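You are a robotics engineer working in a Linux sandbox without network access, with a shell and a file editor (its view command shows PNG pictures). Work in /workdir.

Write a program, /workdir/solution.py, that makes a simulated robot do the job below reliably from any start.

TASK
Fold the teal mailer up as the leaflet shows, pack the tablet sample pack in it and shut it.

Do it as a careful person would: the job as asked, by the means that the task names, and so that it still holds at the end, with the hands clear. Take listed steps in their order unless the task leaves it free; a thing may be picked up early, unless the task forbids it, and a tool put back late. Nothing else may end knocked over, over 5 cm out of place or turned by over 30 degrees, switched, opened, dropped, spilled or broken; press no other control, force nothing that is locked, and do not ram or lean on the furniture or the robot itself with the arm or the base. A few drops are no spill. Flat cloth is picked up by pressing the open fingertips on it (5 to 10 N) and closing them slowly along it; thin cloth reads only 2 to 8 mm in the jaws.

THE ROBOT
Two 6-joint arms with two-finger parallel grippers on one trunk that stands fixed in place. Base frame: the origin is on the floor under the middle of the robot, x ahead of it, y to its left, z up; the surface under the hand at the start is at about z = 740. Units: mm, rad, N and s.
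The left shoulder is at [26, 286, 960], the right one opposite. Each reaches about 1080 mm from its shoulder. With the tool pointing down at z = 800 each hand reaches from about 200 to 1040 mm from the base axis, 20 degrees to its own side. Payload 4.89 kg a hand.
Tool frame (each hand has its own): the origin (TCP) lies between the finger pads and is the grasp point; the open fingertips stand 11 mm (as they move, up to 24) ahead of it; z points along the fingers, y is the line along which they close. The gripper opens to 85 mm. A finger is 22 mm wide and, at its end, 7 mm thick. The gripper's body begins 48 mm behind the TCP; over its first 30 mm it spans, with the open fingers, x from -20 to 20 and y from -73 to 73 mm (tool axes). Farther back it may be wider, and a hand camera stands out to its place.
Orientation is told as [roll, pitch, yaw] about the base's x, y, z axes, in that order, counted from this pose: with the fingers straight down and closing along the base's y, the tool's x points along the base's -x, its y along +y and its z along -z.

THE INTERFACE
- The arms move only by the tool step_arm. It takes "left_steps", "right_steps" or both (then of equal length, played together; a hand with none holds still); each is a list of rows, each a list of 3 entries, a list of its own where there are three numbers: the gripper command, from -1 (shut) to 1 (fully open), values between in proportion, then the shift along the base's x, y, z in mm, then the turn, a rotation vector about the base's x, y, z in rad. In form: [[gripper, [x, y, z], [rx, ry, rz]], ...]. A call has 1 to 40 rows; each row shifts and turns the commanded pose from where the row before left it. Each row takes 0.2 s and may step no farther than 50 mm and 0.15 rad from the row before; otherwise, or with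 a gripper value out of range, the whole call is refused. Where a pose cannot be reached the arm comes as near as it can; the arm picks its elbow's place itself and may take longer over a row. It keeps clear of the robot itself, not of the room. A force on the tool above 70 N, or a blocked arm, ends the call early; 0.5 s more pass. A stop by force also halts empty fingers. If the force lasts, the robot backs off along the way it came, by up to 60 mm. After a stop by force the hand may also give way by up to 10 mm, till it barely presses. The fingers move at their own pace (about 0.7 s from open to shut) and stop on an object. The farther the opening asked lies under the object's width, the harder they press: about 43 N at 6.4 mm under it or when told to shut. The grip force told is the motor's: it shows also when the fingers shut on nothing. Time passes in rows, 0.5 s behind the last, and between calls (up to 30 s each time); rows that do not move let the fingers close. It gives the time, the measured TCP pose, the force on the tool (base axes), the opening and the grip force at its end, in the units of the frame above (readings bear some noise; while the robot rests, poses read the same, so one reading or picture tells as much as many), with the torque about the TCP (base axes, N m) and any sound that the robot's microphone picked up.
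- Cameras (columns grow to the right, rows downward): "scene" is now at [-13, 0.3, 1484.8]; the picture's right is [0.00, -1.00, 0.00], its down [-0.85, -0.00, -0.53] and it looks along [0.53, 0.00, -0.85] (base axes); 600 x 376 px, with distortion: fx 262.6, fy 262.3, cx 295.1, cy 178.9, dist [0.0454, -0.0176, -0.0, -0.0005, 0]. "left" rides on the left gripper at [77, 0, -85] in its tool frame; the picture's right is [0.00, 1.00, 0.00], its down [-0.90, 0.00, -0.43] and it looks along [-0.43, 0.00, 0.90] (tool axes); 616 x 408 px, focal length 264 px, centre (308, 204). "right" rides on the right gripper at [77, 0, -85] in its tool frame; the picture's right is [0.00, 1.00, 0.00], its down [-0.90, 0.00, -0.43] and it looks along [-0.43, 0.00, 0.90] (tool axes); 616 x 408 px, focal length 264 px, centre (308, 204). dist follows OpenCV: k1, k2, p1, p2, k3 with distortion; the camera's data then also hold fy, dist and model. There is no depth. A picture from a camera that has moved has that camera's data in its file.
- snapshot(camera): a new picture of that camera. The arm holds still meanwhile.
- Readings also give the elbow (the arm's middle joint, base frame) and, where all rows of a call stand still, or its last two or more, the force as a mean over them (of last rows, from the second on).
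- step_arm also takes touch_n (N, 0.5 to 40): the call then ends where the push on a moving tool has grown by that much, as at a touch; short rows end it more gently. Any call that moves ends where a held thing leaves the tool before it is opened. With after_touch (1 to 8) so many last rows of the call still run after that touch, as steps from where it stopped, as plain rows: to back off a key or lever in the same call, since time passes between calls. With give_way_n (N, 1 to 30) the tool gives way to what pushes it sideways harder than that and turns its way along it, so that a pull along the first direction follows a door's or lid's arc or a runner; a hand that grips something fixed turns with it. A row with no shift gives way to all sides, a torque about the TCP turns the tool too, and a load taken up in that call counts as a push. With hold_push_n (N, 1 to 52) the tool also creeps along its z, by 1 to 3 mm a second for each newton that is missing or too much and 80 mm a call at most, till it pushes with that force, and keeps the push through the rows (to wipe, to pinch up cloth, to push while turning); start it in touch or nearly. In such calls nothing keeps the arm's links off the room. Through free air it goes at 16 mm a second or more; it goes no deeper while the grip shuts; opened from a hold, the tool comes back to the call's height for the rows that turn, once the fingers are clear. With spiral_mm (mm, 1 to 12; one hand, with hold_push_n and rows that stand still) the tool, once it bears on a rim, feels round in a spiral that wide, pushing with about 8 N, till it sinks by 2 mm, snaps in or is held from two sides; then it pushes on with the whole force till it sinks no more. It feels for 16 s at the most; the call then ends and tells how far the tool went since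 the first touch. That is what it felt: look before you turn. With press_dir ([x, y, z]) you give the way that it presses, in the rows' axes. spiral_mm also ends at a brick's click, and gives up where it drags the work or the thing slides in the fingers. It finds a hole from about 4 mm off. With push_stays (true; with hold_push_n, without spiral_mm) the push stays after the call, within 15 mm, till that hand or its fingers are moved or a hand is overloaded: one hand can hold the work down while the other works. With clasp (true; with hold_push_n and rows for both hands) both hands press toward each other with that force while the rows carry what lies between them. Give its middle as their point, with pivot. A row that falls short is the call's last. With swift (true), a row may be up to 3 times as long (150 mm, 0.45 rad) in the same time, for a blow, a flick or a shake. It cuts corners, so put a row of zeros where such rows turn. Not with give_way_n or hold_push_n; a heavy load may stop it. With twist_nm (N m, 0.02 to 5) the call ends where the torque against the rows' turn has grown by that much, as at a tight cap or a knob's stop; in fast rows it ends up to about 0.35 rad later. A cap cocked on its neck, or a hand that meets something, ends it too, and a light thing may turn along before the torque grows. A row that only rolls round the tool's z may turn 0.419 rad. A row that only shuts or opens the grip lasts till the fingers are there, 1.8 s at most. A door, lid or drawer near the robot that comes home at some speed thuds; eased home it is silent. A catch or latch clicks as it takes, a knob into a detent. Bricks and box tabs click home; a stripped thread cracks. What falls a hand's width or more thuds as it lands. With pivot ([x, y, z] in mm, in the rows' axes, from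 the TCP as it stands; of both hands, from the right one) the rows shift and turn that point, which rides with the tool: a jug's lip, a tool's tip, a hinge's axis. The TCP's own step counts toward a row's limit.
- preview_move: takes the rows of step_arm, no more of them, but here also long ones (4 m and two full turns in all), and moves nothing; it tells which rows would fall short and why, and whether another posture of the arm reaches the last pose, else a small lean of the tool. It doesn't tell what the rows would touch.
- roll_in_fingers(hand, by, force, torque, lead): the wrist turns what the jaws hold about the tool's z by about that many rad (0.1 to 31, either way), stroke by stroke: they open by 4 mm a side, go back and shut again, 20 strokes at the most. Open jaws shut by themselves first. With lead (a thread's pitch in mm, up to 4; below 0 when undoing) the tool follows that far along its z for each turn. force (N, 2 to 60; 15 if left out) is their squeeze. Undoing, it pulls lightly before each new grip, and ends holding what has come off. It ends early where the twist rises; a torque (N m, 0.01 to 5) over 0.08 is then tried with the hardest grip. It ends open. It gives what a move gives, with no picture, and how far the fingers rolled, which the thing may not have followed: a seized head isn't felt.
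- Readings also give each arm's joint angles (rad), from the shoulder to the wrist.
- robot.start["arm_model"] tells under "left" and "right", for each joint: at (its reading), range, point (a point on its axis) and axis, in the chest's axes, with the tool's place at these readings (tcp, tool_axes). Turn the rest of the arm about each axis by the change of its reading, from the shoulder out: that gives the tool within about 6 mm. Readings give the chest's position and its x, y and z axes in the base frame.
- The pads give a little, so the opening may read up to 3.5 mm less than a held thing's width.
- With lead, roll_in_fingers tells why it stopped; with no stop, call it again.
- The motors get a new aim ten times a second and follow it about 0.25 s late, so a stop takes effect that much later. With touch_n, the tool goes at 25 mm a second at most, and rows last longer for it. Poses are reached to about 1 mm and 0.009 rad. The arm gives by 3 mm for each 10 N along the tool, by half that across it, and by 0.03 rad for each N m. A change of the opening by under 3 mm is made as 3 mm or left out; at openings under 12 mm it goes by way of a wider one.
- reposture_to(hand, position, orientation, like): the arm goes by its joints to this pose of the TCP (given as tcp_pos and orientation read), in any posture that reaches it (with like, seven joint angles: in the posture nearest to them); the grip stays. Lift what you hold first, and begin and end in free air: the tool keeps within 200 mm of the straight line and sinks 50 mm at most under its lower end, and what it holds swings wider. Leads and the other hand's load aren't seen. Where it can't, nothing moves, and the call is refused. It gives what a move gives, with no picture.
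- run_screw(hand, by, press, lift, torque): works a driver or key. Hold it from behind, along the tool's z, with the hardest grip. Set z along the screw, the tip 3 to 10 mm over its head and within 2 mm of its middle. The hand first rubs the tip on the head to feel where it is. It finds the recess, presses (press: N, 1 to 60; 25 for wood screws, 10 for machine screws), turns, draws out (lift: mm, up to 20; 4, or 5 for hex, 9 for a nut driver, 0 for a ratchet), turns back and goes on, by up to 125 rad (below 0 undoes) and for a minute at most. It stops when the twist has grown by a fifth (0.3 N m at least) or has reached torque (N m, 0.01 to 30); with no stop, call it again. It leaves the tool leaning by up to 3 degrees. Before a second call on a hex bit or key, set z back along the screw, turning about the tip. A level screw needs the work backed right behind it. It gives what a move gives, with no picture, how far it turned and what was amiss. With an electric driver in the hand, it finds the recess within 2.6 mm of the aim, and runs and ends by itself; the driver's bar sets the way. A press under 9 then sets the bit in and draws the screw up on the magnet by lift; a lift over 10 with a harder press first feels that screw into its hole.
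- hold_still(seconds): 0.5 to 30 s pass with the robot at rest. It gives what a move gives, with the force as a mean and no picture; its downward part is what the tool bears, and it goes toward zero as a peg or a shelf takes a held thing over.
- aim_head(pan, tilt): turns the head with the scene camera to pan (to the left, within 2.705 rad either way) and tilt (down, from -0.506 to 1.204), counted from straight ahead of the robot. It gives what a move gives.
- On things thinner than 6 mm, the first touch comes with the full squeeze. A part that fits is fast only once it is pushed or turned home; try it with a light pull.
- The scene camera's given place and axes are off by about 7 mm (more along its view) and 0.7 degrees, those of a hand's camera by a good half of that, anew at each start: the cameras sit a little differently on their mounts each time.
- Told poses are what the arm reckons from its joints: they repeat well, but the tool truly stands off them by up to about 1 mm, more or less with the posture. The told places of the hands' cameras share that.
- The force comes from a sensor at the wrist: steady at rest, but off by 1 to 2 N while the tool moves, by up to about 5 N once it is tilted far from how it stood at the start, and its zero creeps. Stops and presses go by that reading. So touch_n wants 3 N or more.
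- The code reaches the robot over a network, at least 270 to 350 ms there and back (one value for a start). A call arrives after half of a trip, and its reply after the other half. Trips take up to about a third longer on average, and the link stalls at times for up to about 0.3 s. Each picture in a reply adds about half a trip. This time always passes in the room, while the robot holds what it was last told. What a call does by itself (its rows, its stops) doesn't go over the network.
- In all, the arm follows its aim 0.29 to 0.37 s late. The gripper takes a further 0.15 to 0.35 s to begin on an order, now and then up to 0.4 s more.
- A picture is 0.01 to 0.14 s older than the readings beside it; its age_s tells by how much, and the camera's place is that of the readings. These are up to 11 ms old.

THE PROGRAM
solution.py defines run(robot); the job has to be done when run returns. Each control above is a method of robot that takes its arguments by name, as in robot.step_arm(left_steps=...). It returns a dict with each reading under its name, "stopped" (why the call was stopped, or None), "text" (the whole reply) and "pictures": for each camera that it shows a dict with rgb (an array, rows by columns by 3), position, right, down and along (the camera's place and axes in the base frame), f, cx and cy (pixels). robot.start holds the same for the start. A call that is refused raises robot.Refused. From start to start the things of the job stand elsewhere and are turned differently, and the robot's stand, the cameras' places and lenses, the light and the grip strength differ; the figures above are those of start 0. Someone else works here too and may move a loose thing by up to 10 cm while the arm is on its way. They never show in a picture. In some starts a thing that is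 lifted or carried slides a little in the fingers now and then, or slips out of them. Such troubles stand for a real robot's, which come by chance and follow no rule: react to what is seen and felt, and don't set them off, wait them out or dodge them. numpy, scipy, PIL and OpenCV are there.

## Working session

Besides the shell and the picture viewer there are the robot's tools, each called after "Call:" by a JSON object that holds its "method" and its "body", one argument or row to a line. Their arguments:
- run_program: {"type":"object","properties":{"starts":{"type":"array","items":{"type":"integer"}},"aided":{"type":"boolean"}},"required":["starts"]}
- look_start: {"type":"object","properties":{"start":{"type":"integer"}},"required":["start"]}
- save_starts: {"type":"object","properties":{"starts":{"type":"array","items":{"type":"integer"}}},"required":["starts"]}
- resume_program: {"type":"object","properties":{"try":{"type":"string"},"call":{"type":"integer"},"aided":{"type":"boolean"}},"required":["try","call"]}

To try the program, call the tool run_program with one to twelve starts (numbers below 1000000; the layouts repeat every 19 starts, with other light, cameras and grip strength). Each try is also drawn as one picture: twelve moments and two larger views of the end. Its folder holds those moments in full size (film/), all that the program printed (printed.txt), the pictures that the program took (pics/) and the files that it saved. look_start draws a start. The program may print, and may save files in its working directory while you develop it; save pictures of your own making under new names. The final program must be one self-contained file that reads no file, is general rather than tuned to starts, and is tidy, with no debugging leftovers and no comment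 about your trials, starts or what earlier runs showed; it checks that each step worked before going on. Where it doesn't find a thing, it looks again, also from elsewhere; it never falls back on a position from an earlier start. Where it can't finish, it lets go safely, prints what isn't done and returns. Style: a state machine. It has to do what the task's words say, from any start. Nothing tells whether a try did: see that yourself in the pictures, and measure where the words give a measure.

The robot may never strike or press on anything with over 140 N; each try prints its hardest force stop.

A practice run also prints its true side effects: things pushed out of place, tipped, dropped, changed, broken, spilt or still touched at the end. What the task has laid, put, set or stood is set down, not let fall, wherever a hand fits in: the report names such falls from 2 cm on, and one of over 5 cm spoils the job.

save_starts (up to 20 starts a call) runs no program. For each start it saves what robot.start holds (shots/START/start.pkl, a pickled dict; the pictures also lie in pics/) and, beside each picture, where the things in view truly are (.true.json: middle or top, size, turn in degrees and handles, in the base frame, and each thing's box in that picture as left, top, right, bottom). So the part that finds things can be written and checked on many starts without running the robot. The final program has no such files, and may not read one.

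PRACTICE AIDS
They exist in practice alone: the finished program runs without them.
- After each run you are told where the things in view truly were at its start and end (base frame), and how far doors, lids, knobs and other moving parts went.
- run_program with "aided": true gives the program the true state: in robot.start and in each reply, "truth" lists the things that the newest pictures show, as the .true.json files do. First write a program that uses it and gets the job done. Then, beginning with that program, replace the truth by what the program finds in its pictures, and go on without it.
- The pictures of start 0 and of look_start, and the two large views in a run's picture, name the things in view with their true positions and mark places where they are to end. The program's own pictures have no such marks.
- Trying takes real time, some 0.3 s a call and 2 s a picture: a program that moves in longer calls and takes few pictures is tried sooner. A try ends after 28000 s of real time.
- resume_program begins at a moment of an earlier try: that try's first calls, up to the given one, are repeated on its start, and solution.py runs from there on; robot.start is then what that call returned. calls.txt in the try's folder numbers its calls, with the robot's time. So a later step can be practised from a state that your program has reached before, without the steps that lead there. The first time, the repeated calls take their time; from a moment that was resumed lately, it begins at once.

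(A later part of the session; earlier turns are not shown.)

```bash
cd /workdir; cat parts/folds.py
```

```text
from motion import *

CARD = 2.8
HALF = CARD / 2
SIDE = {"left": -1, "right": 1}
SHOULDERS = {"left": vec(60, 420), "right": vec(60, -420)}


def other(hand):
    return HANDS[hand == "left"]


class Flap:
    """A chain of panels that turns up from the table, in the mailer's frame."""

    def __init__(self, hinge, outward, *lengths):
        self.hinge, self.outward, self.lengths = vec(*hinge, HALF), vec(*outward), lengths

    def along(self, angle):
        return cos(angle) * self.outward + sin(angle) * Z

    def outer_normal(self, angle):
        return sin(angle) * self.outward - cos(angle) * Z

    def edge(self, *bends):
        """The free edge, on the outer face, with the creases bent by these angles."""
        angles = np.cumsum(bends)
        end = self.hinge + sum(length * self.along(a) for length, a in zip(self.lengths, angles))
        return end + HALF * self.outer_normal(angles[-1])


def between(keys, most):
    """Rows of numbers from key to key, so that none changes by more than most."""
    keys = np.array(keys, float)
    rows = [keys[0]]
    for a, b in zip(keys, keys[1:]):
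        rows += list(np.linspace(a, b, int(np.ceil(np.abs(b - a).max() / most)) + 1)[1:])
    return rows


class Folds:
    """The motions that fold the mailer; self.box is its frame."""

    def __init__(self, arms):
        self.arms, self.box = arms, None

    def log(self, tag):
        pass

    def over(self, hand, pose, height):
        """The way to a pose: up to this height over the table, across, and down."""
        level = self.box.origin[2] + height + 24
        now = self.arms.pose[hand]
        way = [shifted(now, Z * (level - now.tcp[2]), FAST)] if now.tcp[2] < level - 1 else []
        return way + [shifted(pose, Z * max(0.0, level - pose.tcp[2]), FAST), shifted(pose, 0, FAST)]

    def pressing(self, spot, along, camera, opening=0.0):
        """The pose that just touches the flat blank at a spot."""
        return self.box.tips(vec(*spot, CARD), along, camera, opening, against=Z)

    def press(self, hand, pose, force, height):
        """The way to hold the blank down."""
        near = shifted(pose, 7 * Z)
        return self.over(hand, near, height) + [near, shifted(pose, -Z * force / STIFFNESS, CREEP + 1)]

    def lift_off(self, hand, height=40):
        return [shifted(self.arms.pose[hand], Z * height, STEADY)]

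    def edge_pad(self, flap, camera, angle, beyond, pace, lift=0.0):
        """The pose with one finger's pad beyond the edge of a flap that is bent by angle."""
        point = flap.hinge + (lift - HALF) * Z + (flap.lengths[0] + beyond) * flap.along(angle)
        return self.box.tips(point, leaning(flap.outward, 6), camera, 40, pace, finger=flap.outward)

    def crease(self, hand, flap, camera, angle, push):
        """Bends a flat flap up by the friction of a pad on its edge, so that it stays off the table."""
        def pad(*place):
            return self.edge_pad(flap, camera, *place)

        self.arms.move({hand: [pad(0, 7, CREEP)] + [pad(0, 7, CREEP, -3)] * 2})
        self.log('table')
        level = np.clip(self.arms.measured(hand).tcp[2] - pad(0, 7, CREEP).tcp[2], -3, 3) - 0.3
        self.arms.move({hand: [pad(0, 7, CREEP, level)] + [pad(0, -3, CREEP, level)] * 2})
        self.log('edge')
        edge = np.clip(self.box.axes @ flap.outward @ (self.arms.measured(hand).tcp - pad(0, 0, CREEP).tcp), -3, 5)
        self.log('%.1f %.1f' % (level, edge))
        way = [pad(0, edge - 0.7 * push, CREEP, level)] * 2
        for a in steps(0, angle, 330 / flap.lengths[0])[1:]:
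            way.append(pad(a, edge - push * min(1, 0.7 + a / angle), SLOW, level))
        self.arms.move({hand: way})
        self.log('creased')
        bent = np.linalg.norm(self.arms.force(hand)) > 6
        self.arms.move({hand: [shifted(pad(angle, 0, SLOW), self.box.axes @ flap.outward * 16), pad(angle / 2, 30, STEADY)]})
        return bent

    def pusher(self, flap, camera, bends, overlap, lean, opening=0.0, pace=STEADY):
        """The pose whose inner finger bears the bent flap from outside, overlap from its edge."""
        slope = max(sum(bends), 90 - lean)
        corner = flap.edge(*bends) - overlap * flap.along(slope)
        tip = corner + 7 * flap.outer_normal(90 - lean)
        return self.box.tips(tip, leaning(flap.outward, lean), camera, opening, pace, finger=-flap.outward)

    def under_edge(self, flap, camera, bends, lean):
        """The way of the shut fingers to just under the raised edge of a flap."""
        edge = flap.edge(*bends) * vec(1, 1, 0) + 1.5 * Z
        def low(beyond, height, pace):
            return self.box.tips(edge + beyond * flap.outward + height * Z, leaning(flap.outward, lean), camera, 0, pace, against=Z)
        return [low(16, 16, STEADY), low(14, 0, SLOW), low(14, 0, SLOW)]

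    def overfold(self, hand, wall, way, depth, seconds):
        """Ends the way with a firm, lasting push on the wall, so that it stays upright afterwards."""
        push = -depth * self.box.axes @ wall.outer_normal(150)
        self.arms.move({hand: way + [shifted(way[-1], push, CREEP)]})
        self.log('over')
        self.arms.wait(seconds)
        self.log('held')

    def front_wall_start(self, hand, camera):
        """The front wall as the hand meets it, the pose beside its edge and that of the hand which holds the blank."""
        spot = max(vec(28, -28, 62, -62) * camera[0],
                   key=lambda u: min(370, np.linalg.norm(self.box.point((u, -111, 0))[:2] - SHOULDERS[hand])))
        wall = Flap((spot, -56.5), -Y, 55)
        return wall, self.edge_pad(wall, camera, 0, 7, FAST, 8), self.pressing((0.8 * spot, 12), leaning(Y, 35), Y)

    def raise_front_wall(self, hand, camera, bend):
        wall, beside, holding = self.front_wall_start(hand, camera)
        self.arms.move({other(hand): self.press(other(hand), holding, 30, 60)})
        if bend < 12:
            for push in (6, 7, 8):
                self.arms.move({hand: [shifted(beside, self.box.axes @ wall.outward * 4 + 12 * Z), beside]})
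                if self.crease(hand, wall, camera, 48, push):
                    break
            else:
                raise Trouble("the front wall's edge slips off the pad")
            bend = 16
        self.log('let go')
        way = self.under_edge(wall, camera, [bend], 15)
        keys = [(bend, 8, 15), (bend + 14, 13, 15), (max(90, bend + 14), 12, 15), (136, 11, 15)]
        way += [self.pusher(wall, camera, [a], overlap, lean, pace=12) for a, overlap, lean in between(keys, 12)]
        self.overfold(hand, wall, way, 12, 5)
        way = [self.pusher(wall, camera, [a], 10, 15) for a in (125, 105, 85, 65)]
        self.arms.move({hand: way + [shifted(way[-1], 50 * Z, FAST)]})
        self.arms.move({other(hand): self.lift_off(other(hand))})
        self.log('front up')

    def aside(self, hand, box=None):
        """The pose in which a hand waits on its own side of the mailer."""
        out = SIDE[hand] * X
        return (box or self.box).tips(200 * out - 20 * Y + 150 * Z, leaning(out, 25), -Y)

    def make_room(self, hand, height=100):
        return self.over(hand, self.aside(hand), height)

    def wall_grip(self, hand, opening=0.0, height=26.0, pace=FAST, box=None, camera=None):
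        """The pose of a hand on the front wall, on its own side of the notch."""
        out = SIDE[hand] * X
        return (box or self.box).tips(36 * out - 56.5 * Y + height * Z, -Z, out if camera is None else camera, opening, pace)

    def above_front_wall(self, hand, camera=None):
        return self.over(hand, shifted(self.wall_grip(hand, 50, 85, camera=camera), self.box.axes @ Y * -6), 85)

    def take_front_wall(self, hand, camera=None):
        def at(forward, opening, height, pace):
            return shifted(self.wall_grip(hand, opening, height, pace, camera=camera), self.box.axes @ Y * -forward)

        self.arms.move({hand: [at(6, 50, 70, STEADY), at(4, 50, 26, STEADY)] + [at(0, 0, 26, SLOW)] * 5})
        self.log('gripped')
        if not 1 < self.arms.width(hand) < 7:
            raise Trouble("the front wall is not between the fingers")

    def leave_front_wall(self, hand):
        pose = self.arms.pose[hand]
        rest = shifted(pose, Z * (self.wall_grip(hand).tcp[2] - pose.tcp[2]), SLOW)
        return [rest] + [shifted(rest, 0, opening=36)] * 3 + [shifted(rest, 62 * Z, STEADY, 36)]

    def pin(self, hand, force=16):
        """The pose in which the hand on the front wall presses the mailer on the table."""
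        return shifted(self.wall_grip(hand), -Z * force / STIFFNESS, CREEP)

    def tilt(self, hand, pivot, angle):
        """The way in which the hand on the front wall tips the far side up about a line pivot from the middle."""
        grip, middle = self.wall_grip(hand, pace=SLOW), self.box.point(SIDE[hand] * pivot * X)
        turns = [turn(self.box.axes @ Y, SIDE[hand] * a) for a in steps(0, angle, 3)]
        return [grip._replace(tcp=middle + t @ (grip.tcp - middle), axes=t @ grip.axes) for t in turns]

    def carry(self, hand, camera, frames, escort=None):
        """Slides the mailer through these frames by its front wall; the escort hand keeps beside it."""
        ways = {hand: [self.wall_grip(hand, 0, 27, 30, box, camera) for box in frames]}
        if escort:
            ways[escort] = [self.aside(escort, box) for box in frames]
        self.arms.move(ways)
        self.box = frames[-1]
        self.log('carried')

    def get_under(self, hand, under, pivot, angle):
        """The hand on the front wall tips the mailer up for the other one to reach under it; gives its way back."""
        beside = shifted(under, self.box.axes @ (35 * SIDE[hand] * X + 5 * Z), STEADY)
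        tilt = self.tilt(other(hand), pivot, angle)
        self.arms.move({other(hand): tilt, hand: self.over(hand, shifted(beside, 25 * Z), 80) + [beside, shifted(under, 0, SLOW)]})
        self.log('tilted')
        return tilt[::-1]

    def raise_back_wall(self, hand):
        holder, out = other(hand), SIDE[hand] * X
        side = Flap((77 * SIDE[hand], 56.5), Y, 55, 134)
        chain = Flap((0, 56.5), Y, 55, 109.5, 47)
        wall = Flap((-20 * SIDE[hand], 56.5), Y, 55)

        def bearing(back, lid, beside=0.0):
            """The lower finger of the open hand lies under the tuck flap's side edge."""
            slope, twist = back + lid, 0.5 * (back + lid)
            up, lengthwise = -side.outer_normal(twist), side.along(twist)
            along = -sin(57) * out - cos(57) * up
            edge = side.edge(back, lid) + 11 * sin(slope - twist) * side.outer_normal(slope)
            return self.box.tips(edge + 20 * along + beside * out, along, -lengthwise, 60, 30, finger=-up)

        def along(keys):
            return [self.pusher(chain, out, k[:3], *k[3:], pace=35) for k in between(keys, 10)]

        way = self.get_under(hand, bearing(3.2, 4.4), 126, 9) + self.leave_front_wall(holder)
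        self.arms.move({holder: way})
        self.arms.move({holder: self.press(holder, self.pressing((-5 * SIDE[hand], -2), leaning(-out - 0.6 * Y, 30), -out - Y), 32, 75)})
        self.log('under')
        self.arms.move({hand: [bearing(*k) for k in between([(3.2, 4.4), (17, 13), (76, 11)], 8)]})
        self.log('raised')
        way = [bearing(*k) for k in between([(76, 11), (28, 0)], 12)] + [bearing(28, 0, 70), shifted(bearing(28, 0, 90), self.box.axes @ vec(0, 20, 50))]
        self.arms.move({hand: way})
        behind = self.pusher(chain, out, [26, 0, 0], 5, 25)
        self.arms.move({hand: [shifted(behind, self.box.axes @ vec(110 * SIDE[hand], 18, 20), FAST), shifted(behind, self.box.axes @ vec(0, 12, 0), FAST)],
                        holder: self.lift_off(holder, 30) + self.press(holder, self.pressing((-180 * SIDE[hand], 0), leaning(-out, 12), -out, 70), 32, 70)[1:]})
        self.log('hold')
        way = along([(26, 0, 0, 10, 25), (45, 4, 1, 20, 25), (76, 11, 3, 22, 25), (102, 11, 3, 22, 25)])
        behind = self.pusher(wall, out, [102], 7, 28)
        way += [shifted(behind, self.box.axes @ vec(0, -10, 50)), behind]
        way += [self.pusher(wall, out, [a], 7, lean, pace=12) for a, lean in between([(106, 28), (136, 14)], 8)]
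        self.overfold(hand, wall, way, 22, 8)
        way = [self.pusher(wall, out, [a], 7, lean) for a, lean in between([(136, 14), (105, 28), (95, 45)], 10)]
        way.append(shifted(way[-1], self.box.axes @ vec(0, 70, 30), FAST))
        self.arms.move({hand: way})
        self.log('back up')
        self.arms.move({hand: [shifted(way[-1], self.box.axes @ vec(230 * SIDE[hand], 70, 60), FAST), self.aside(hand)],
                        holder: self.make_room(holder)})

    def ear_way(self, hand, end):
        """The way that swings an ear in; end is 1 for the back one and -1 for the front one."""
        out = SIDE[hand] * X

        def at(angle, gap=0.0, height=None, pace=14):
            normal = sin(angle) * out + cos(angle) * end * Y
            radius = np.interp(angle, [0, 60, 150], [42, 40, 34])
            height = np.interp(angle, [-30, 90, 150], [12, 20, 12]) if height is None else height
            point = 90 * out + 56.5 * end * Y + radius * (cos(angle) * out - sin(angle) * end * Y) + height * Z
            point += normal * (HALF + gap + 11 * abs(cos(angle)) + 5 * abs(sin(angle)))
            return self.box.tips(point, leaning(out, 48), -Y, 0, pace)

        first = -36 if end > 0 else -12
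        start = at(first, 12, pace=FAST)
        clear = shifted(start, self.box.axes @ (45 * out + 60 * Z))
        there = [clear, start] + [at(a) for a in steps(first, 154, 14)] + [at(154)] * 16
        back = [at(a, 0, 12, 25) for a in (130, 108, 86)] + [at(80, 45, 28, FAST)]
        return there, back

    def right_back_wall(self, hand):
        """Pushes the back wall upright again, so that its ears stay below the sides' tops."""
        out = SIDE[hand] * X

        def at(beside, behind, pace):
            return self.box.tips((76 + beside) * out + (56.5 + HALF + 11 + behind) * Y + 34 * Z, leaning(out + 0.3 * Y, 58), -Y, 0, pace)

        self.arms.move({hand: [at(110, 22, FAST), at(0, 20, STEADY), at(0, -2, SLOW)] + [at(0, -2, SLOW)] * 12})
        self.log('nudged')
        self.arms.move({hand: [at(0, 20, SLOW), at(110, 22, FAST)]})

    def fold_ears(self, hand):
        for end in (1, -1):
            there, back = self.ear_way(hand, end)
            self.arms.move({hand: there})
            self.log('ear')
            self.arms.move({hand: back})
        self.arms.move({hand: [self.aside(hand)]})
        self.log('ears')

    def span(self, first, second, camera, pace=STEADY):
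        """The pose with a fingertip at each of two points, the tool square to them and to camera."""
        line = second - first
        along = unit(np.cross(camera, line))
        along *= -np.sign(along[2])
        return self.box.tips((first + second) / 2, along, camera, np.linalg.norm(line), pace)

    def roll_side(self, hand):
        holder, out, camera = other(hand), SIDE[hand] * X, -Y
        chain = Flap((93 * SIDE[hand], 0), out, 55, 7, 51.5)
        self.arms.move({holder: self.get_under(hand, self.pusher(chain, camera, (9.5, 2, 2), 18, 50), 100, 6) + [self.pin(holder, 20)]})
        self.log('under')
        keys = [(9.5, 2, 2, 18, 50), (18, 8, 7, 18, 50), (50, 8, 7, 16, 50), (90, 8, 7, 16, 40), (92, 40, 12, 16, 35)]
        self.arms.move({hand: [self.pusher(chain, camera, k[:3], *k[3:], pace=18) for k in between(keys, 9)]})
        self.log('outer up')
        self.roll_inner_wall(hand)

    def roll_inner_wall(self, hand):
        """Rolls the inner wall over the ears, lets its tabs ride over the floor and seats them in their slots."""
        out, camera = SIDE[hand] * X, -Y
        chain = Flap((93 * SIDE[hand], 0), out, 55, 7, 51.5)

        def at(angle, radius, back, height):
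            hinge = 93 * out + (55 + HALF) * Z + 7 * chain.along(90 + min(angle, 90))
            tip = hinge + radius * chain.along(90 + angle) + HALF * chain.outer_normal(90 + angle)
            return self.span(tip, (93 + HALF + back) * out + height * Z, camera, 12)

        def pinch(opening, height, pace=CREEP):
            return self.box.tips((93 + HALF - max(opening, 9.8) / 2) * out + height * Z, -Z, camera, opening, pace)

        keys = [(58, 28, 16, 58), (75, 20, 10, 46), (95, 18, 2, 38), (115, 22, 0, 32), (135, 34, 0, 24), (150, 46, 0, 14)]
        self.arms.move({hand: [at(*k) for k in between(keys, 10)]})
        self.log('rolled')
        self.arms.move({hand: [pinch(*k) for k in between([(29, 13), (13, 18)], 4)] + [pinch(9, 18)] * 4})
        self.log('pinched')
        self.arms.move({hand: [pinch(6, 18)] * 3 + [pinch(6, 11)] * 2})
        self.log('seated')
        self.arms.move({hand: [pinch(9, 13)._replace(opening=30)] * 3 + [pinch(9, 70, STEADY)._replace(opening=30)]})
        self.log('side')

    def seat_side(self, hand, along, force):
        """Presses on the top of a rolled side, along mm from its middle, to drive the tabs home."""
        pose = self.box.tips(87 * SIDE[hand] * X + along * Y + 57.8 * Z, -Z, -Y)
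        above = shifted(pose, 12 * Z)
        self.arms.move({hand: [above] * 3 + [shifted(pose, -Z * force / STIFFNESS, CREEP)] * 8})
        self.log('pressed')
        self.arms.move({hand: [above._replace(pace=SLOW)]})

    def hold_wall(self, hand, force=22):
        """The way to hold the tray down by the top of a finished side."""
        out = SIDE[hand] * X
        pose = self.box.tips(97 * out - 18 * Y + 56.4 * Z, leaning(out, 22), out)
        near = shifted(pose, 8 * Z)
        push = self.box.axes @ leaning(out, 8) * force / STIFFNESS
        return self.over(hand, near, 90) + [near, shifted(pose, push, CREEP + 1)]

    def pack_grip(self, pack, camera, opening, height=0.0, pace=FAST):
        return pack.tips((0, 0, 14 + height), -Z, camera, opening, pace)

    def pick_pack(self, hand, pack, camera):
        way = [self.pack_grip(pack, camera, 80, 25, STEADY), self.pack_grip(pack, camera, 80, 0, SLOW)]
        self.arms.move({hand: way + [self.pack_grip(pack, camera, 40)] * 4 + [self.pack_grip(pack, camera, 40, 10, SLOW)]})
        self.log('picked')
        self.check_pack_held(hand)

    def check_pack_held(self, hand):
        if not 47 < self.arms.width(hand) < 56:
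            raise Trouble("the pack is not between the fingers")

    def set_pack_down(self, hand, place, camera):
        way = [self.pack_grip(place, camera, 40, 10, 30), self.pack_grip(place, camera, 40, 0, CREEP)]
        self.arms.move({hand: way}, holding=hand)
        self.check_pack_held(hand)
        self.arms.move({hand: [self.pack_grip(place, camera, 75)] * 3 + [self.pack_grip(place, camera, 75, 60, STEADY)]})

    def put_pack_in(self, hand):
        """Carries the pack low to the side of the tray, lifts it just over the wall and sets it on the floor."""
        def at(beside, back, height, opening, pace):
            point = (SIDE[hand] * beside, back, CARD + 14 + height)
            return self.box.tips(point, leaning(-Y, 4), SIDE[hand] * X, opening, pace)

        pose, out = self.arms.pose[hand], self.box.axes @ X * SIDE[hand]
        way = [shifted(pose, out * max(0.0, 215 - (pose.tcp - self.box.origin) @ out), 30)]
        way += [at(215, -10, 8, 40, 30), at(170, -30, 8, 40, STEADY), at(168, -30, 66, 40, 30), at(0, -30, 66, 40, 45),
                at(0, 0, 60, 40, STEADY), at(0, 1, 8, 40, 15), at(0, 1, 1.5, 40, CREEP)]
        self.arms.move({hand: way}, holding=hand)
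        self.log('down')
        way = [at(0, 1, 1.5, 58, CREEP)] * 4 + [at(0, 1, 20, 58, SLOW), at(0, -4, 45, 58, STEADY), at(0, -50, 75, 58, STEADY)]
        self.arms.move({hand: way + [self.aside(hand)]})
        self.log('packed')

    def lid_axes(self, angle):
        """The lid's hinge, and the directions up along the lid and out of its inner face."""
        return vec(0, 56.5, 55 + HALF), cos(angle) * Z - sin(angle) * Y, -sin(angle) * Z - cos(angle) * Y

    def fold_wing(self, hand, lid):
        """Swings a wing in with the shut fingertips, low down, where the lid bears it."""
        out = SIDE[hand] * X
        hinge, up, front = self.lid_axes(lid)

        def at(angle, gap=0.0, pace=10):
            radius = np.interp(angle, [0, 90, 170], [25, 31, 30])
            normal = sin(angle) * out - cos(angle) * front
            point = hinge + 82 * out + 40 * up + radius * (cos(angle) * out + sin(angle) * front)
            point += normal * (HALF + gap + 11 * abs(cos(angle)) + 3 * sin(angle))
            point += front * np.interp(angle, [0, 25, 90, 168], [0, 7, 0, -9])
            return self.box.tips(point, leaning(out, 62), -Y, 0, pace)

        start = at(0, 22, FAST)
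        way = [shifted(start, self.box.axes @ (70 * out + 40 * Z)), start]
        self.arms.move({hand: way + [at(a) for a in steps(0, 90, 13)]})
        self.log('wing 90')
        self.arms.move({hand: [at(a) for a in steps(90, 168, 13)] + [at(168)] * 20})
        self.log('wing over')
        way = [at(a, 0, 20) for a in (150, 125, 100)] + [at(90, 40, FAST)]
        self.arms.move({hand: way + [self.aside(hand)]})
        self.log('wing')

    def fold_tuck(self, hand, lid):
        camera = SIDE[hand] * X

        def at(lid, tuck, opening, depth=14, pace=STEADY):
            hinge, up, _ = self.lid_axes(lid)
            along = self.lid_axes(lid + tuck)[1]
            return self.box.tips(hinge + 109.5 * up + depth * along, -along, camera, opening, pace)

        above = at(lid, 0, 70, 70, FAST)
        self.arms.move({hand: self.over(hand, above, 240) + [at(lid, 0, 70)] + [at(lid, 0, 6)] * 4})
        self.log('forked')
        self.arms.move({hand: [at(*k, 6) for k in between([(lid, 0), (-12, 40), (-30, 75), (-32, 94)], 8)]})
        self.log('tuck over')
        way = [at(*k, 6) for k in between([(-32, 94), (-12, 48)], 8)]
        self.arms.move({hand: way + [at(-12, 48, 40)] * 3 + [at(-12, 48, 40, 70)]})
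        self.log('tuck')

    def shut_lid(self, hand, lid):
        camera = SIDE[hand] * X

        def on_tuck(lid, tuck, radius=26):
            hinge, up, _ = self.lid_axes(lid)
            _, along, inner = self.lid_axes(lid + tuck)
            return hinge + 109.5 * up + radius * along - HALF * inner

        def on_lid(lid):
            hinge, up, inner = self.lid_axes(lid)
            return hinge + 85 * up - HALF * inner

        def pushing(tuck, opening, pace=SLOW):
            return self.box.tips(on_tuck(lid + 4, tuck), leaning(Y, 28 - lid), camera, opening, pace, finger=-Y)

        def both(lid):
            return self.span(on_tuck(lid, 114), on_lid(lid), camera, 14)

        def on_top(lid, lean, height=0.0, pace=SLOW):
            return self.box.tips(on_lid(lid) + height * Z, leaning(-Y, lean), camera, both(70).opening + 3, pace, finger=Y)

        start = pushing(40, 50, FAST)
        way = [shifted(start, self.box.axes @ vec(0, -30, 70)), shifted(start, 30 * Z)]
        way += [pushing(a, 50) for a in steps(40, 114, 12)] + [both(lid + 8)] * 3
        self.arms.move({hand: way})
        self.log('cornered')
        self.arms.move({hand: [both(a) for a in steps(lid + 8, 71, 7)]})
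        self.log('entered')
        self.arms.move({hand: [on_top(72, 30), on_top(73, 10), on_top(75, -8), on_top(84, -8), on_top(90, -8, -2, CREEP)]})
        self.log('down')
        self.arms.wait(4)
        self.arms.move({hand: [on_top(90, -8, 15, CREEP), on_top(90, -8, 80, STEADY)]})
        self.log('shut')
```

```bash
cd /workdir; cat parts/vision.py
```

```text
from folds import *


CAMERAS = ("scene",) + HANDS
TABLE = 740.0
PACK = vec(110, 52, 28)
CELL = 5.0
GRID = np.stack(np.meshgrid(np.arange(50, 1200, CELL), np.arange(-800, 700, CELL)), -1)


def mailer_panels():
    """name: (parent, point on the crease, direction away from it, outline), in the flat blank."""
    def both_sides(*half):
        return list(half) + [(-u, v) for u, v in half[::-1]]

    panels = {"base": (None, (0, 0), (0, 0), both_sides((93, -56.5), (93, 56.5))),
              "front": ("base", (0, -56.5), (0, -1), both_sides((90, -111), (90, -56.5))),
              "back": ("base", (0, 56.5), (0, 1), both_sides((90, 56.5), (90, 111.5))),
              "lid": ("back", (0, 111.5), (0, 1), both_sides((82, 111.5), (82, 221))),
              "tuck": ("lid", (0, 221), (0, 1), both_sides((77, 221), (77, 248), (71, 262), (57, 268)))}
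    ear = [(90, 59), (141.5, 59), (141.5, 93.2), (116, 107.2), (90, 108.9)]
    for hand, side in SIDE.items():
        for name, parent, outline in (
                ("front ear", "front", [(u, -v) for u, v in ear]), ("back ear", "back", ear),
                ("wing", "lid", [(82, 113), (98, 120), (113, 135), (127, 160), (127, 197.4), (82, 213.3)]),
                ("outer", "base", [(93, -57), (148, -57), (148, 57), (93, 57)]),
                ("top", hand + " outer", [(148, -53), (155, -53), (155, 53), (148, 53)]),
                ("inner", hand + " top", [(155, -53), (207, -50.4), (207, 50.4), (155, 53)])):
            panels[hand + " " + name] = (parent, (side * outline[0][0], 0), (side, 0), [(side * u, v) for u, v in outline])
    return panels


class Model:
    """The mailer's shape. A state is x, y, z, yaw and then the bend of each crease."""

    def __init__(self):
        panels = mailer_panels()
        self.names = list(panels)
        self.creases = [(self.names.index(parent), vec(*point, 0), np.cross(vec(*away, 0), Z))
                        for parent, point, away, _ in list(panels.values())[1:]]
        self.outlines, self.borders, samples = [], [], []
        for index, (*_, outline) in enumerate(panels.values()):
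            corners = np.array([(*corner, 0) for corner in outline], float)
            corners = corners[::1 if np.cross(corners[1] - corners[0], corners[2] - corners[1])[2] > 0 else -1]
            edges = np.roll(corners, -1, 0) - corners
            normals = np.array([unit(np.cross(edge, Z)) for edge in edges])
            self.outlines.append(corners)
            self.borders.append((normals, (normals * corners).sum(1)))
            for corner, edge, normal in zip(corners, edges, normals):
                count = int(np.linalg.norm(edge) // 6)
                samples += [(index, corner + edge * (k + 0.5) / count, normal) for k in range(count)]
        self.panel, self.points, self.normals = map(np.array, zip(*samples))
        self.cut = ~np.any([self.within(i, self.points + 0.3 * self.normals) for i in range(len(panels))], 0)

    def slot(self, name):
        """Where a crease stands in a state."""
        return 3 + self.names.index(name)

    def within(self, index, points):
        normals, offsets = self.borders[index]
        return (points @ normals.T < offsets).all(-1)

    def place(self, state):
        """The turn and shift that take each panel from the flat blank to its place."""
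        turns, shifts = [turn(Z, state[3])], [state[:3] + HALF * Z]
        for (parent, point, axis), bend in zip(self.creases, state[4:]):
            turns.append(turns[parent] @ turn(axis, bend))
            shifts.append(shifts[parent] + (turns[parent] - turns[-1]) @ point)
        return np.array(turns), np.array(shifts)

    def edge_points(self, state):
        turns, shifts = self.place(state)
        return np.einsum("nij,nj->ni", turns[self.panel], self.points) + shifts[self.panel]

    def faces(self, state):
        return [corners @ t.T + s for corners, t, s in zip(self.outlines, *self.place(state))]

    def first_hit(self, state, eye, points):
        """How far, as a share of the way from the eye to each point, the sight line first meets another panel."""
        nearest = np.full(len(points), np.inf)
        for index, (t, s) in enumerate(zip(*self.place(state))):
            start, way = (eye - s) @ t, (points - eye) @ t
            share = -start[2] / np.where(np.abs(way[:, 2]) < 1e-6, 1e-6, way[:, 2])
            hit = self.within(index, start + share[:, None] * way) & (share > 0) & (self.panel != index)
            nearest[hit] = np.minimum(nearest, share)[hit]
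        return nearest


def is_teal(rgb):
    r, g, b = np.moveaxis(rgb, -1, 0)
    return (g - r > 0.3 * g + 6) & (np.abs(b - g) < 0.45 * (g - r) + 4)


def is_wood(rgb):
    r, g, b = np.moveaxis(rgb, -1, 0)
    return (r - b > 0.26 * r + 3) & (r > g) & (g > b) & (r > 50)


def is_blue(rgb):
    r, g, b = np.moveaxis(rgb, -1, 0)
    return (b - r > 0.15 * b + 5) & (b - g > 0.1 * b + 3) & (b - g > 0.8 * (g - r))


def mailer_evidence(rgb):
    """1 where the mailer is, -1 where it is not, and less where a hand or an arm may hide it."""
    return np.select([is_teal(rgb), is_wood(rgb), rgb.min(-1) > 150], [1.0, -1.0, -0.3]).astype(np.float32)


def pack_evidence(rgb):
    return np.select([is_blue(rgb), is_wood(rgb) | is_teal(rgb), rgb.max(-1) > 70], [1.0, -1.0, 0.8]).astype(np.float32)


def painted(shape, polygons):
    """A mask of the convex hulls of these sets of pixels."""
    mask = np.zeros(shape[:2], np.uint8)
    for corners in polygons:
        cv2.fillConvexPoly(mask, cv2.convexHull(np.round(corners * 16).astype(np.int32)), 1, shift=4)
    return mask


def on_grid(points):
    return (points[..., :2] - GRID[0, 0]) / CELL


def pack_corners(pack):
    return pack.point([(u, v, z) for u in (-0.5, 0.5) for v in (-0.5, 0.5) for z in (0, 1)] * PACK)


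def alike(pack, other):
    """The same pack's frame, end for end if that brings it nearer to the other's yaw."""
    return Frame(pack.origin, other.yaw + wrap(2 * (pack.yaw - other.yaw)) / 2)


class View:
    """One picture. mount is the correction of its camera: a shift and a turn (degrees) in its own axes."""

    def __init__(self, camera, picture, mount):
        self.camera, self.mount, self.rgb = camera, mount, np.asarray(picture["rgb"], np.float32)
        self.told = vec(*picture["position"]), np.array([picture[k] for k in ("right", "down", "along")], float).T
        self.focal, self.centre = vec(picture["f"], picture.get("fy", picture["f"])), vec(picture["cx"], picture["cy"])
        self.distortion = picture.get("dist", [0.0] * 5)
        u, _, vt = np.linalg.svd(self.told[1])
        self.told = self.told[0], u @ vt

    @property
    def eye(self):
        return self.told[0] + self.told[1] @ self.mount[:3]

    def project(self, points):
        seen = (points - self.eye) @ self.told[1] @ turn(self.mount[3:], 1)
        x, y = np.moveaxis(seen[..., :2] / np.maximum(seen[..., 2:], 20), -1, 0).clip(-2, 2)
        (k1, k2, p1, p2, k3), r = self.distortion, x * x + y * y
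        gain = 1 + np.polyval([k3, k2, k1, 0], np.minimum(r, 2))
        return self.centre + self.focal * np.stack([x * gain + 2 * p1 * x * y + p2 * (r + 2 * x * x),
                                                    y * gain + 2 * p2 * x * y + p1 * (r + 2 * y * y)], -1)

    def colours(self, pixels):
        return cv2.remap(self.rgb, pixels.astype(np.float32), None, cv2.INTER_LINEAR)

    def from_above(self, level):
        """The picture laid on the grid at this height; black where it shows nothing."""
        return self.colours(self.project(np.dstack([GRID, np.full(GRID.shape[:2], level)])))

    def shadow(self, solids, level):
        """The cells at this height that these convex solids hide."""
        eye = self.eye
        return painted(GRID.shape, [on_grid(eye + (s - eye) * (level - eye[2]) / (s[:, 2:] - eye[2])) for s in solids])


Edges = namedtuple("Edges", "index normal target found missing")


def match_edges(model, state, view, reach):
    """Looks, up to reach mm from each edge that the view should show, for where the teal ends."""
    turns = model.place(state)[0][model.panel]
    points, outward, face = model.edge_points(state), np.einsum("nij,nj->ni", turns, model.normals), turns[:, :, 2]
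    sight = points - view.eye
    sight /= np.linalg.norm(sight, axis=1)[:, None]
    across = np.cross(np.cross(face, outward), sight)
    across *= np.sign((across * outward).sum(1))[:, None] / np.linalg.norm(across, axis=1)[:, None]
    pixels = view.project(points)
    normal = (view.project(points + np.cross(face, outward)) - pixels) @ [[0, 1], [-1, 0]]
    normal /= np.linalg.norm(normal, axis=1)[:, None] + 1e-9
    scale = ((view.project(points + across) - pixels) * normal).sum(1)
    normal, scale = normal * np.sign(scale)[:, None], np.abs(scale)
    facing = (face * sight).sum(1)
    offset = np.where(model.cut, -HALF * np.sign(facing) * (face * across).sum(1), HALF)
    backed = np.isfinite(model.first_hit(state, view.eye, points + 4 * across))
    shown = (model.first_hit(state, view.eye, points) > 0.995) & (np.abs(facing) > 0.15)
    shown &= ((pixels > 4) & (pixels < vec(*view.rgb.shape[1::-1]) - 5)).all(1)
    shown &= ~backed | (-2 * offset * scale > 1.3)
    index = np.flatnonzero(shown)
    if not len(index):
        return Edges(index, normal[index], pixels[index], np.zeros(0, bool), np.zeros(0, bool))

    window = np.maximum(reach * scale[index], 2.0)[:, None]
    along = np.arange(-np.ceil(window.max()) - 4, np.ceil(window.max()) + 4.1, 0.5)
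    start = pixels[index] + normal[index] * (offset * scale)[index, None]
    colours = view.colours(start[:, None] + along[:, None] * normal[index, None])
    tint = colours[..., 1] - colours[..., 0]
    drop = np.roll(tint, 2, 1) - np.roll(tint, -2, 1)
    beyond = np.roll(colours, -8, 1)
    peak = (drop >= np.roll(drop, 1, 1)) & (drop > np.roll(drop, -1, 1)) & (drop > 12) & (np.abs(along) <= window)
    peak &= is_teal(np.roll(colours, 5, 1)) & ~is_teal(np.roll(colours, -3, 1))
    peak &= np.where(backed[index, None], is_teal(np.roll(colours, -14, 1)) | is_teal(beyond), beyond[..., 0] > 50)
    best = np.argmax(peak * np.minimum(drop, 60) / (1 + (along / window) ** 2), 1)
    rows = np.arange(len(index))
    low, mid, high = (drop[rows, (best + k) % len(along)] for k in (-1, 0, 1))
    shift = along[best] + 0.25 * (high - low) / np.maximum(2 * mid - low - high, 1e-3)
    found = peak[rows, best]
    middle = colours[:, len(along) // 2]
    return Edges(index, normal[index], pixels[index] + normal[index] * shift[:, None], found,
                 ~found & (is_teal(middle) | is_wood(middle)))


def fit(model, views, state, spread, mounts, mount_weight, reaches=(16, 12, 8, 5, 3, 2, 2)):
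    """The state and camera mounts that lay the model's edges on the pictures' edges, and how firm they are."""
    def residuals(values):
        mounts.flat = values[len(state):]
        points = model.edge_points(values[:len(state)])
        return np.concatenate([((view.project(points[e.index]) - e.target) * e.normal).sum(1)[e.found]
                               for view, e in zip(views, edges)])

    first = np.append(state, mounts)
    values, prior = first.copy(), block_diag(np.diag(spread ** -2.0), mount_weight)
    for reach in reaches:
        edges = [match_edges(model, values[:len(state)], view, reach) for view in views]
        for _ in range(3):
            error = residuals(values)
            slopes = np.column_stack([(residuals(values + 0.01 * e) - error) / 0.01 for e in np.eye(len(values))])
            weight = 1 / (1 + (error / (0.25 * reach)) ** 2) / (0.5 * reach) ** 2
            firmness = slopes.T @ (slopes * weight[:, None]) + prior
            values -= np.linalg.solve(firmness, slopes.T @ (weight * error) + prior @ (values - first))
        residuals(values)
    return values[:len(state)], np.linalg.inv(firmness)


class Sight:
    """Keeps what the cameras have told: the mailer's state, the pack's place and their own mounts."""

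    MOUNT_SPREAD = vec(7, 7, 10, 0.7, 0.7, 0.7, *[4, 4, 4, 0.4, 0.4, 0.4] * 2)

    def __init__(self, robot):
        self.robot, self.model, self.pack, self.views, self.fixed = robot, Model(), None, [], []
        self.mounts, self.mount_weight = np.zeros((len(CAMERAS), 6)), np.diag(self.MOUNT_SPREAD ** -2)
        self.state = vec(*GRID.mean((0, 1)), TABLE, 0, *[0] * len(self.model.creases))

    @property
    def box(self):
        return Frame(self.state[:3], self.state[3])

    @box.setter
    def box(self, frame):
        self.state[:4] = *frame.origin, frame.yaw

    def bend(self, name):
        return self.state[self.model.slot(name)]

    def expect(self, bends):
        for name, bend in bends.items():
            self.state[self.model.slot(name)] = bend

    def fix(self, bends):
        """Notes bends that cannot change any more."""
        self.expect(bends)
        self.fixed += map(self.model.slot, bends)

    def snap(self, cameras=CAMERAS):
        self.views = [View(camera, self.robot.snapshot(camera=camera)["pictures"][camera], self.mounts[CAMERAS.index(camera)])
                      for camera in cameras]
        return self.views

    def search(self, view, distance, degrees):
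        """The state in which the mailer, shifted and turned up to so much, best covers the teal in a view."""
        level, (column, row) = self.state[2], np.round(on_grid(self.state)).astype(int)
        evidence, best = mailer_evidence(view.from_above(level)), (-np.inf, None)
        shifts = GRID - GRID[row, column]
        for yaw in steps(-degrees, degrees, 4):
            state = self.state + np.eye(len(self.state))[3] * yaw
            shadow = view.shadow(self.model.faces(state), level).astype(np.float32)
            score = cv2.filter2D(evidence, -1, shadow, anchor=(int(column), int(row)), borderType=cv2.BORDER_CONSTANT)
            score[np.linalg.norm(shifts, axis=-1) > distance] = -np.inf
            state[:2] += shifts.reshape(-1, 2)[score.argmax()]
            best = max(best, (score.max(), state), key=lambda found: found[0])
        return best[1]

    def support(self, views, state, reach=2.5):
        """How many of the edge points that should show are there, and how many are not."""
        edges = [match_edges(self.model, state, view, reach) for view in views]
        return sum(e.found.sum() for e in edges), sum(e.missing.sum() for e in edges)

    def choose(self, views, state, names, options):
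        """The state with those bends of the named creases, out of the options, that agree best with the views."""
        def agreement(trial):
            faces, (found, missing) = self.model.faces(trial), self.support(views, trial, 4)
            covered = sum((e * painted(e.shape, map(view.project, faces))).sum() for view, e in zip(views, evidence))
            return covered / 40 + found - missing

        evidence, trials = [mailer_evidence(view.rgb) for view in views], np.tile(state, (len(options), 1))
        trials[:, [self.model.slot(name) for name in names]] = np.reshape(options, (len(options), -1))
        return max(trials, key=agreement)

    def refined(self, views, state, doubts):
        for names, options in doubts:
            state = self.choose(views, state, names, options)
        spread = np.append(vec(10, 10, 0.01, 4), np.where(np.abs(state[4:]) < 2, 0.7, 5.0))
        spread[self.fixed] = 0.3
        spread[[self.model.slot(name) for names, _ in doubts for name in names]] = 8
        mounts = self.mounts.copy()
        state, _ = fit(self.model, views, state, spread, self.mounts, self.mount_weight)
        found, missing = self.support(views, state)
        self.mounts[:] = mounts
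        return state, found, missing

    def look(self, cameras=CAMERAS, doubts=()):
        """Finds the mailer anew. doubts: (creases, their possible bends) for what has just been folded."""
        views = self.snap(cameras)
        results = [self.refined(views, self.state, doubts)]
        state, found, missing = results[0]
        if missing > 0.1 * found or found < 60:
            results.append(self.refined(views, self.search(views[0], 150, 48), doubts))
        state, found, missing = max(results, key=lambda result: result[1] - result[2])
        self.note(state, found, missing, len(results))
        if missing > 0.35 * found or found < 40:
            raise Trouble("the mailer does not show as expected")
        self.state = state

    def note(self, *a):
        pass

    def calibrate(self, views):
        """Finds the flat blank, and with it how the cameras truly sit."""
        self.mounts[:] = 0
        spread = np.append(vec(20, 20, 1, 5), np.full(len(self.model.creases), 0.01))
        state, doubt = fit(self.model, views, self.search(views[0], 900, 180), spread, self.mounts,
                           np.diag(self.MOUNT_SPREAD ** -2), (24, 20, 16, 12, 8, 5, 3, 2, 2))
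        for view in views:
            found, missing = self.support([view], state)
            self.note(state, found, missing, view.camera)
            if missing > 0.25 * found or found < 50:
                raise Trouble("the views of the flat blank do not agree")
        self.state, self.mount_weight = state, np.linalg.inv(doubt[len(state):, len(state):])

    def find_pack(self, view, level, near=None):
        """The pack's frame, lying at this height, or None. near: a point within 200 mm of it."""
        def cover(place):
            mask = painted(evidence.shape, [view.project(pack_corners(Frame((*place[:2], level), place[2])))])
            return mask, (evidence * mask).sum()

        evidence, best = pack_evidence(view.rgb), (0.0, None)
        blue = cv2.dilate(is_blue(view.from_above(level + PACK[2] / 2)).astype(np.uint8), np.ones((3, 3), np.uint8))
        _, _, stats, middles = cv2.connectedComponentsWithStats(blue)
        areas = stats[:, cv2.CC_STAT_AREA] * CELL ** 2
        for middle in GRID[0, 0] + CELL * middles[(areas > 1500) & (areas < 16000)]:
            if near is not None and np.linalg.norm(middle - near[:2]) > 200:
                continue
            place = max((vec(*middle, yaw) for yaw in range(0, 180, 15)), key=lambda p: cover(p)[1])
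            for stride in [8] * 5 + [4, 4, 4, 2, 2, 2, 1, 1, 1, 0.5, 0.5]:
                place = max([place] + [place + stride * sign * e for e in np.eye(3) for sign in (-1, 1)], key=lambda p: cover(p)[1])
            mask, _ = cover(place)
            if mask.sum() > 100:
                rim = cv2.dilate(mask, np.ones((9, 9), np.uint8)) > cv2.dilate(mask, np.ones((3, 3), np.uint8))
                score = evidence[mask > 0].mean() - evidence[rim].mean()
                best = max(best, (score, Frame((*place[:2], level), place[2])), key=lambda found: found[0])
        self.score = best[0]
        return best[1] if best[0] > 1.1 else None

    def locate_pack(self):
        """Renews the pack's place from the last pictures, if they show it; those from the hands count first."""
        for near in (self.pack and self.pack.origin, None):
            for view in self.views[::-1]:
                pack = self.find_pack(view, self.state[2], near)
                if pack:
                    self.pack = pack
                    return True
        return False
```

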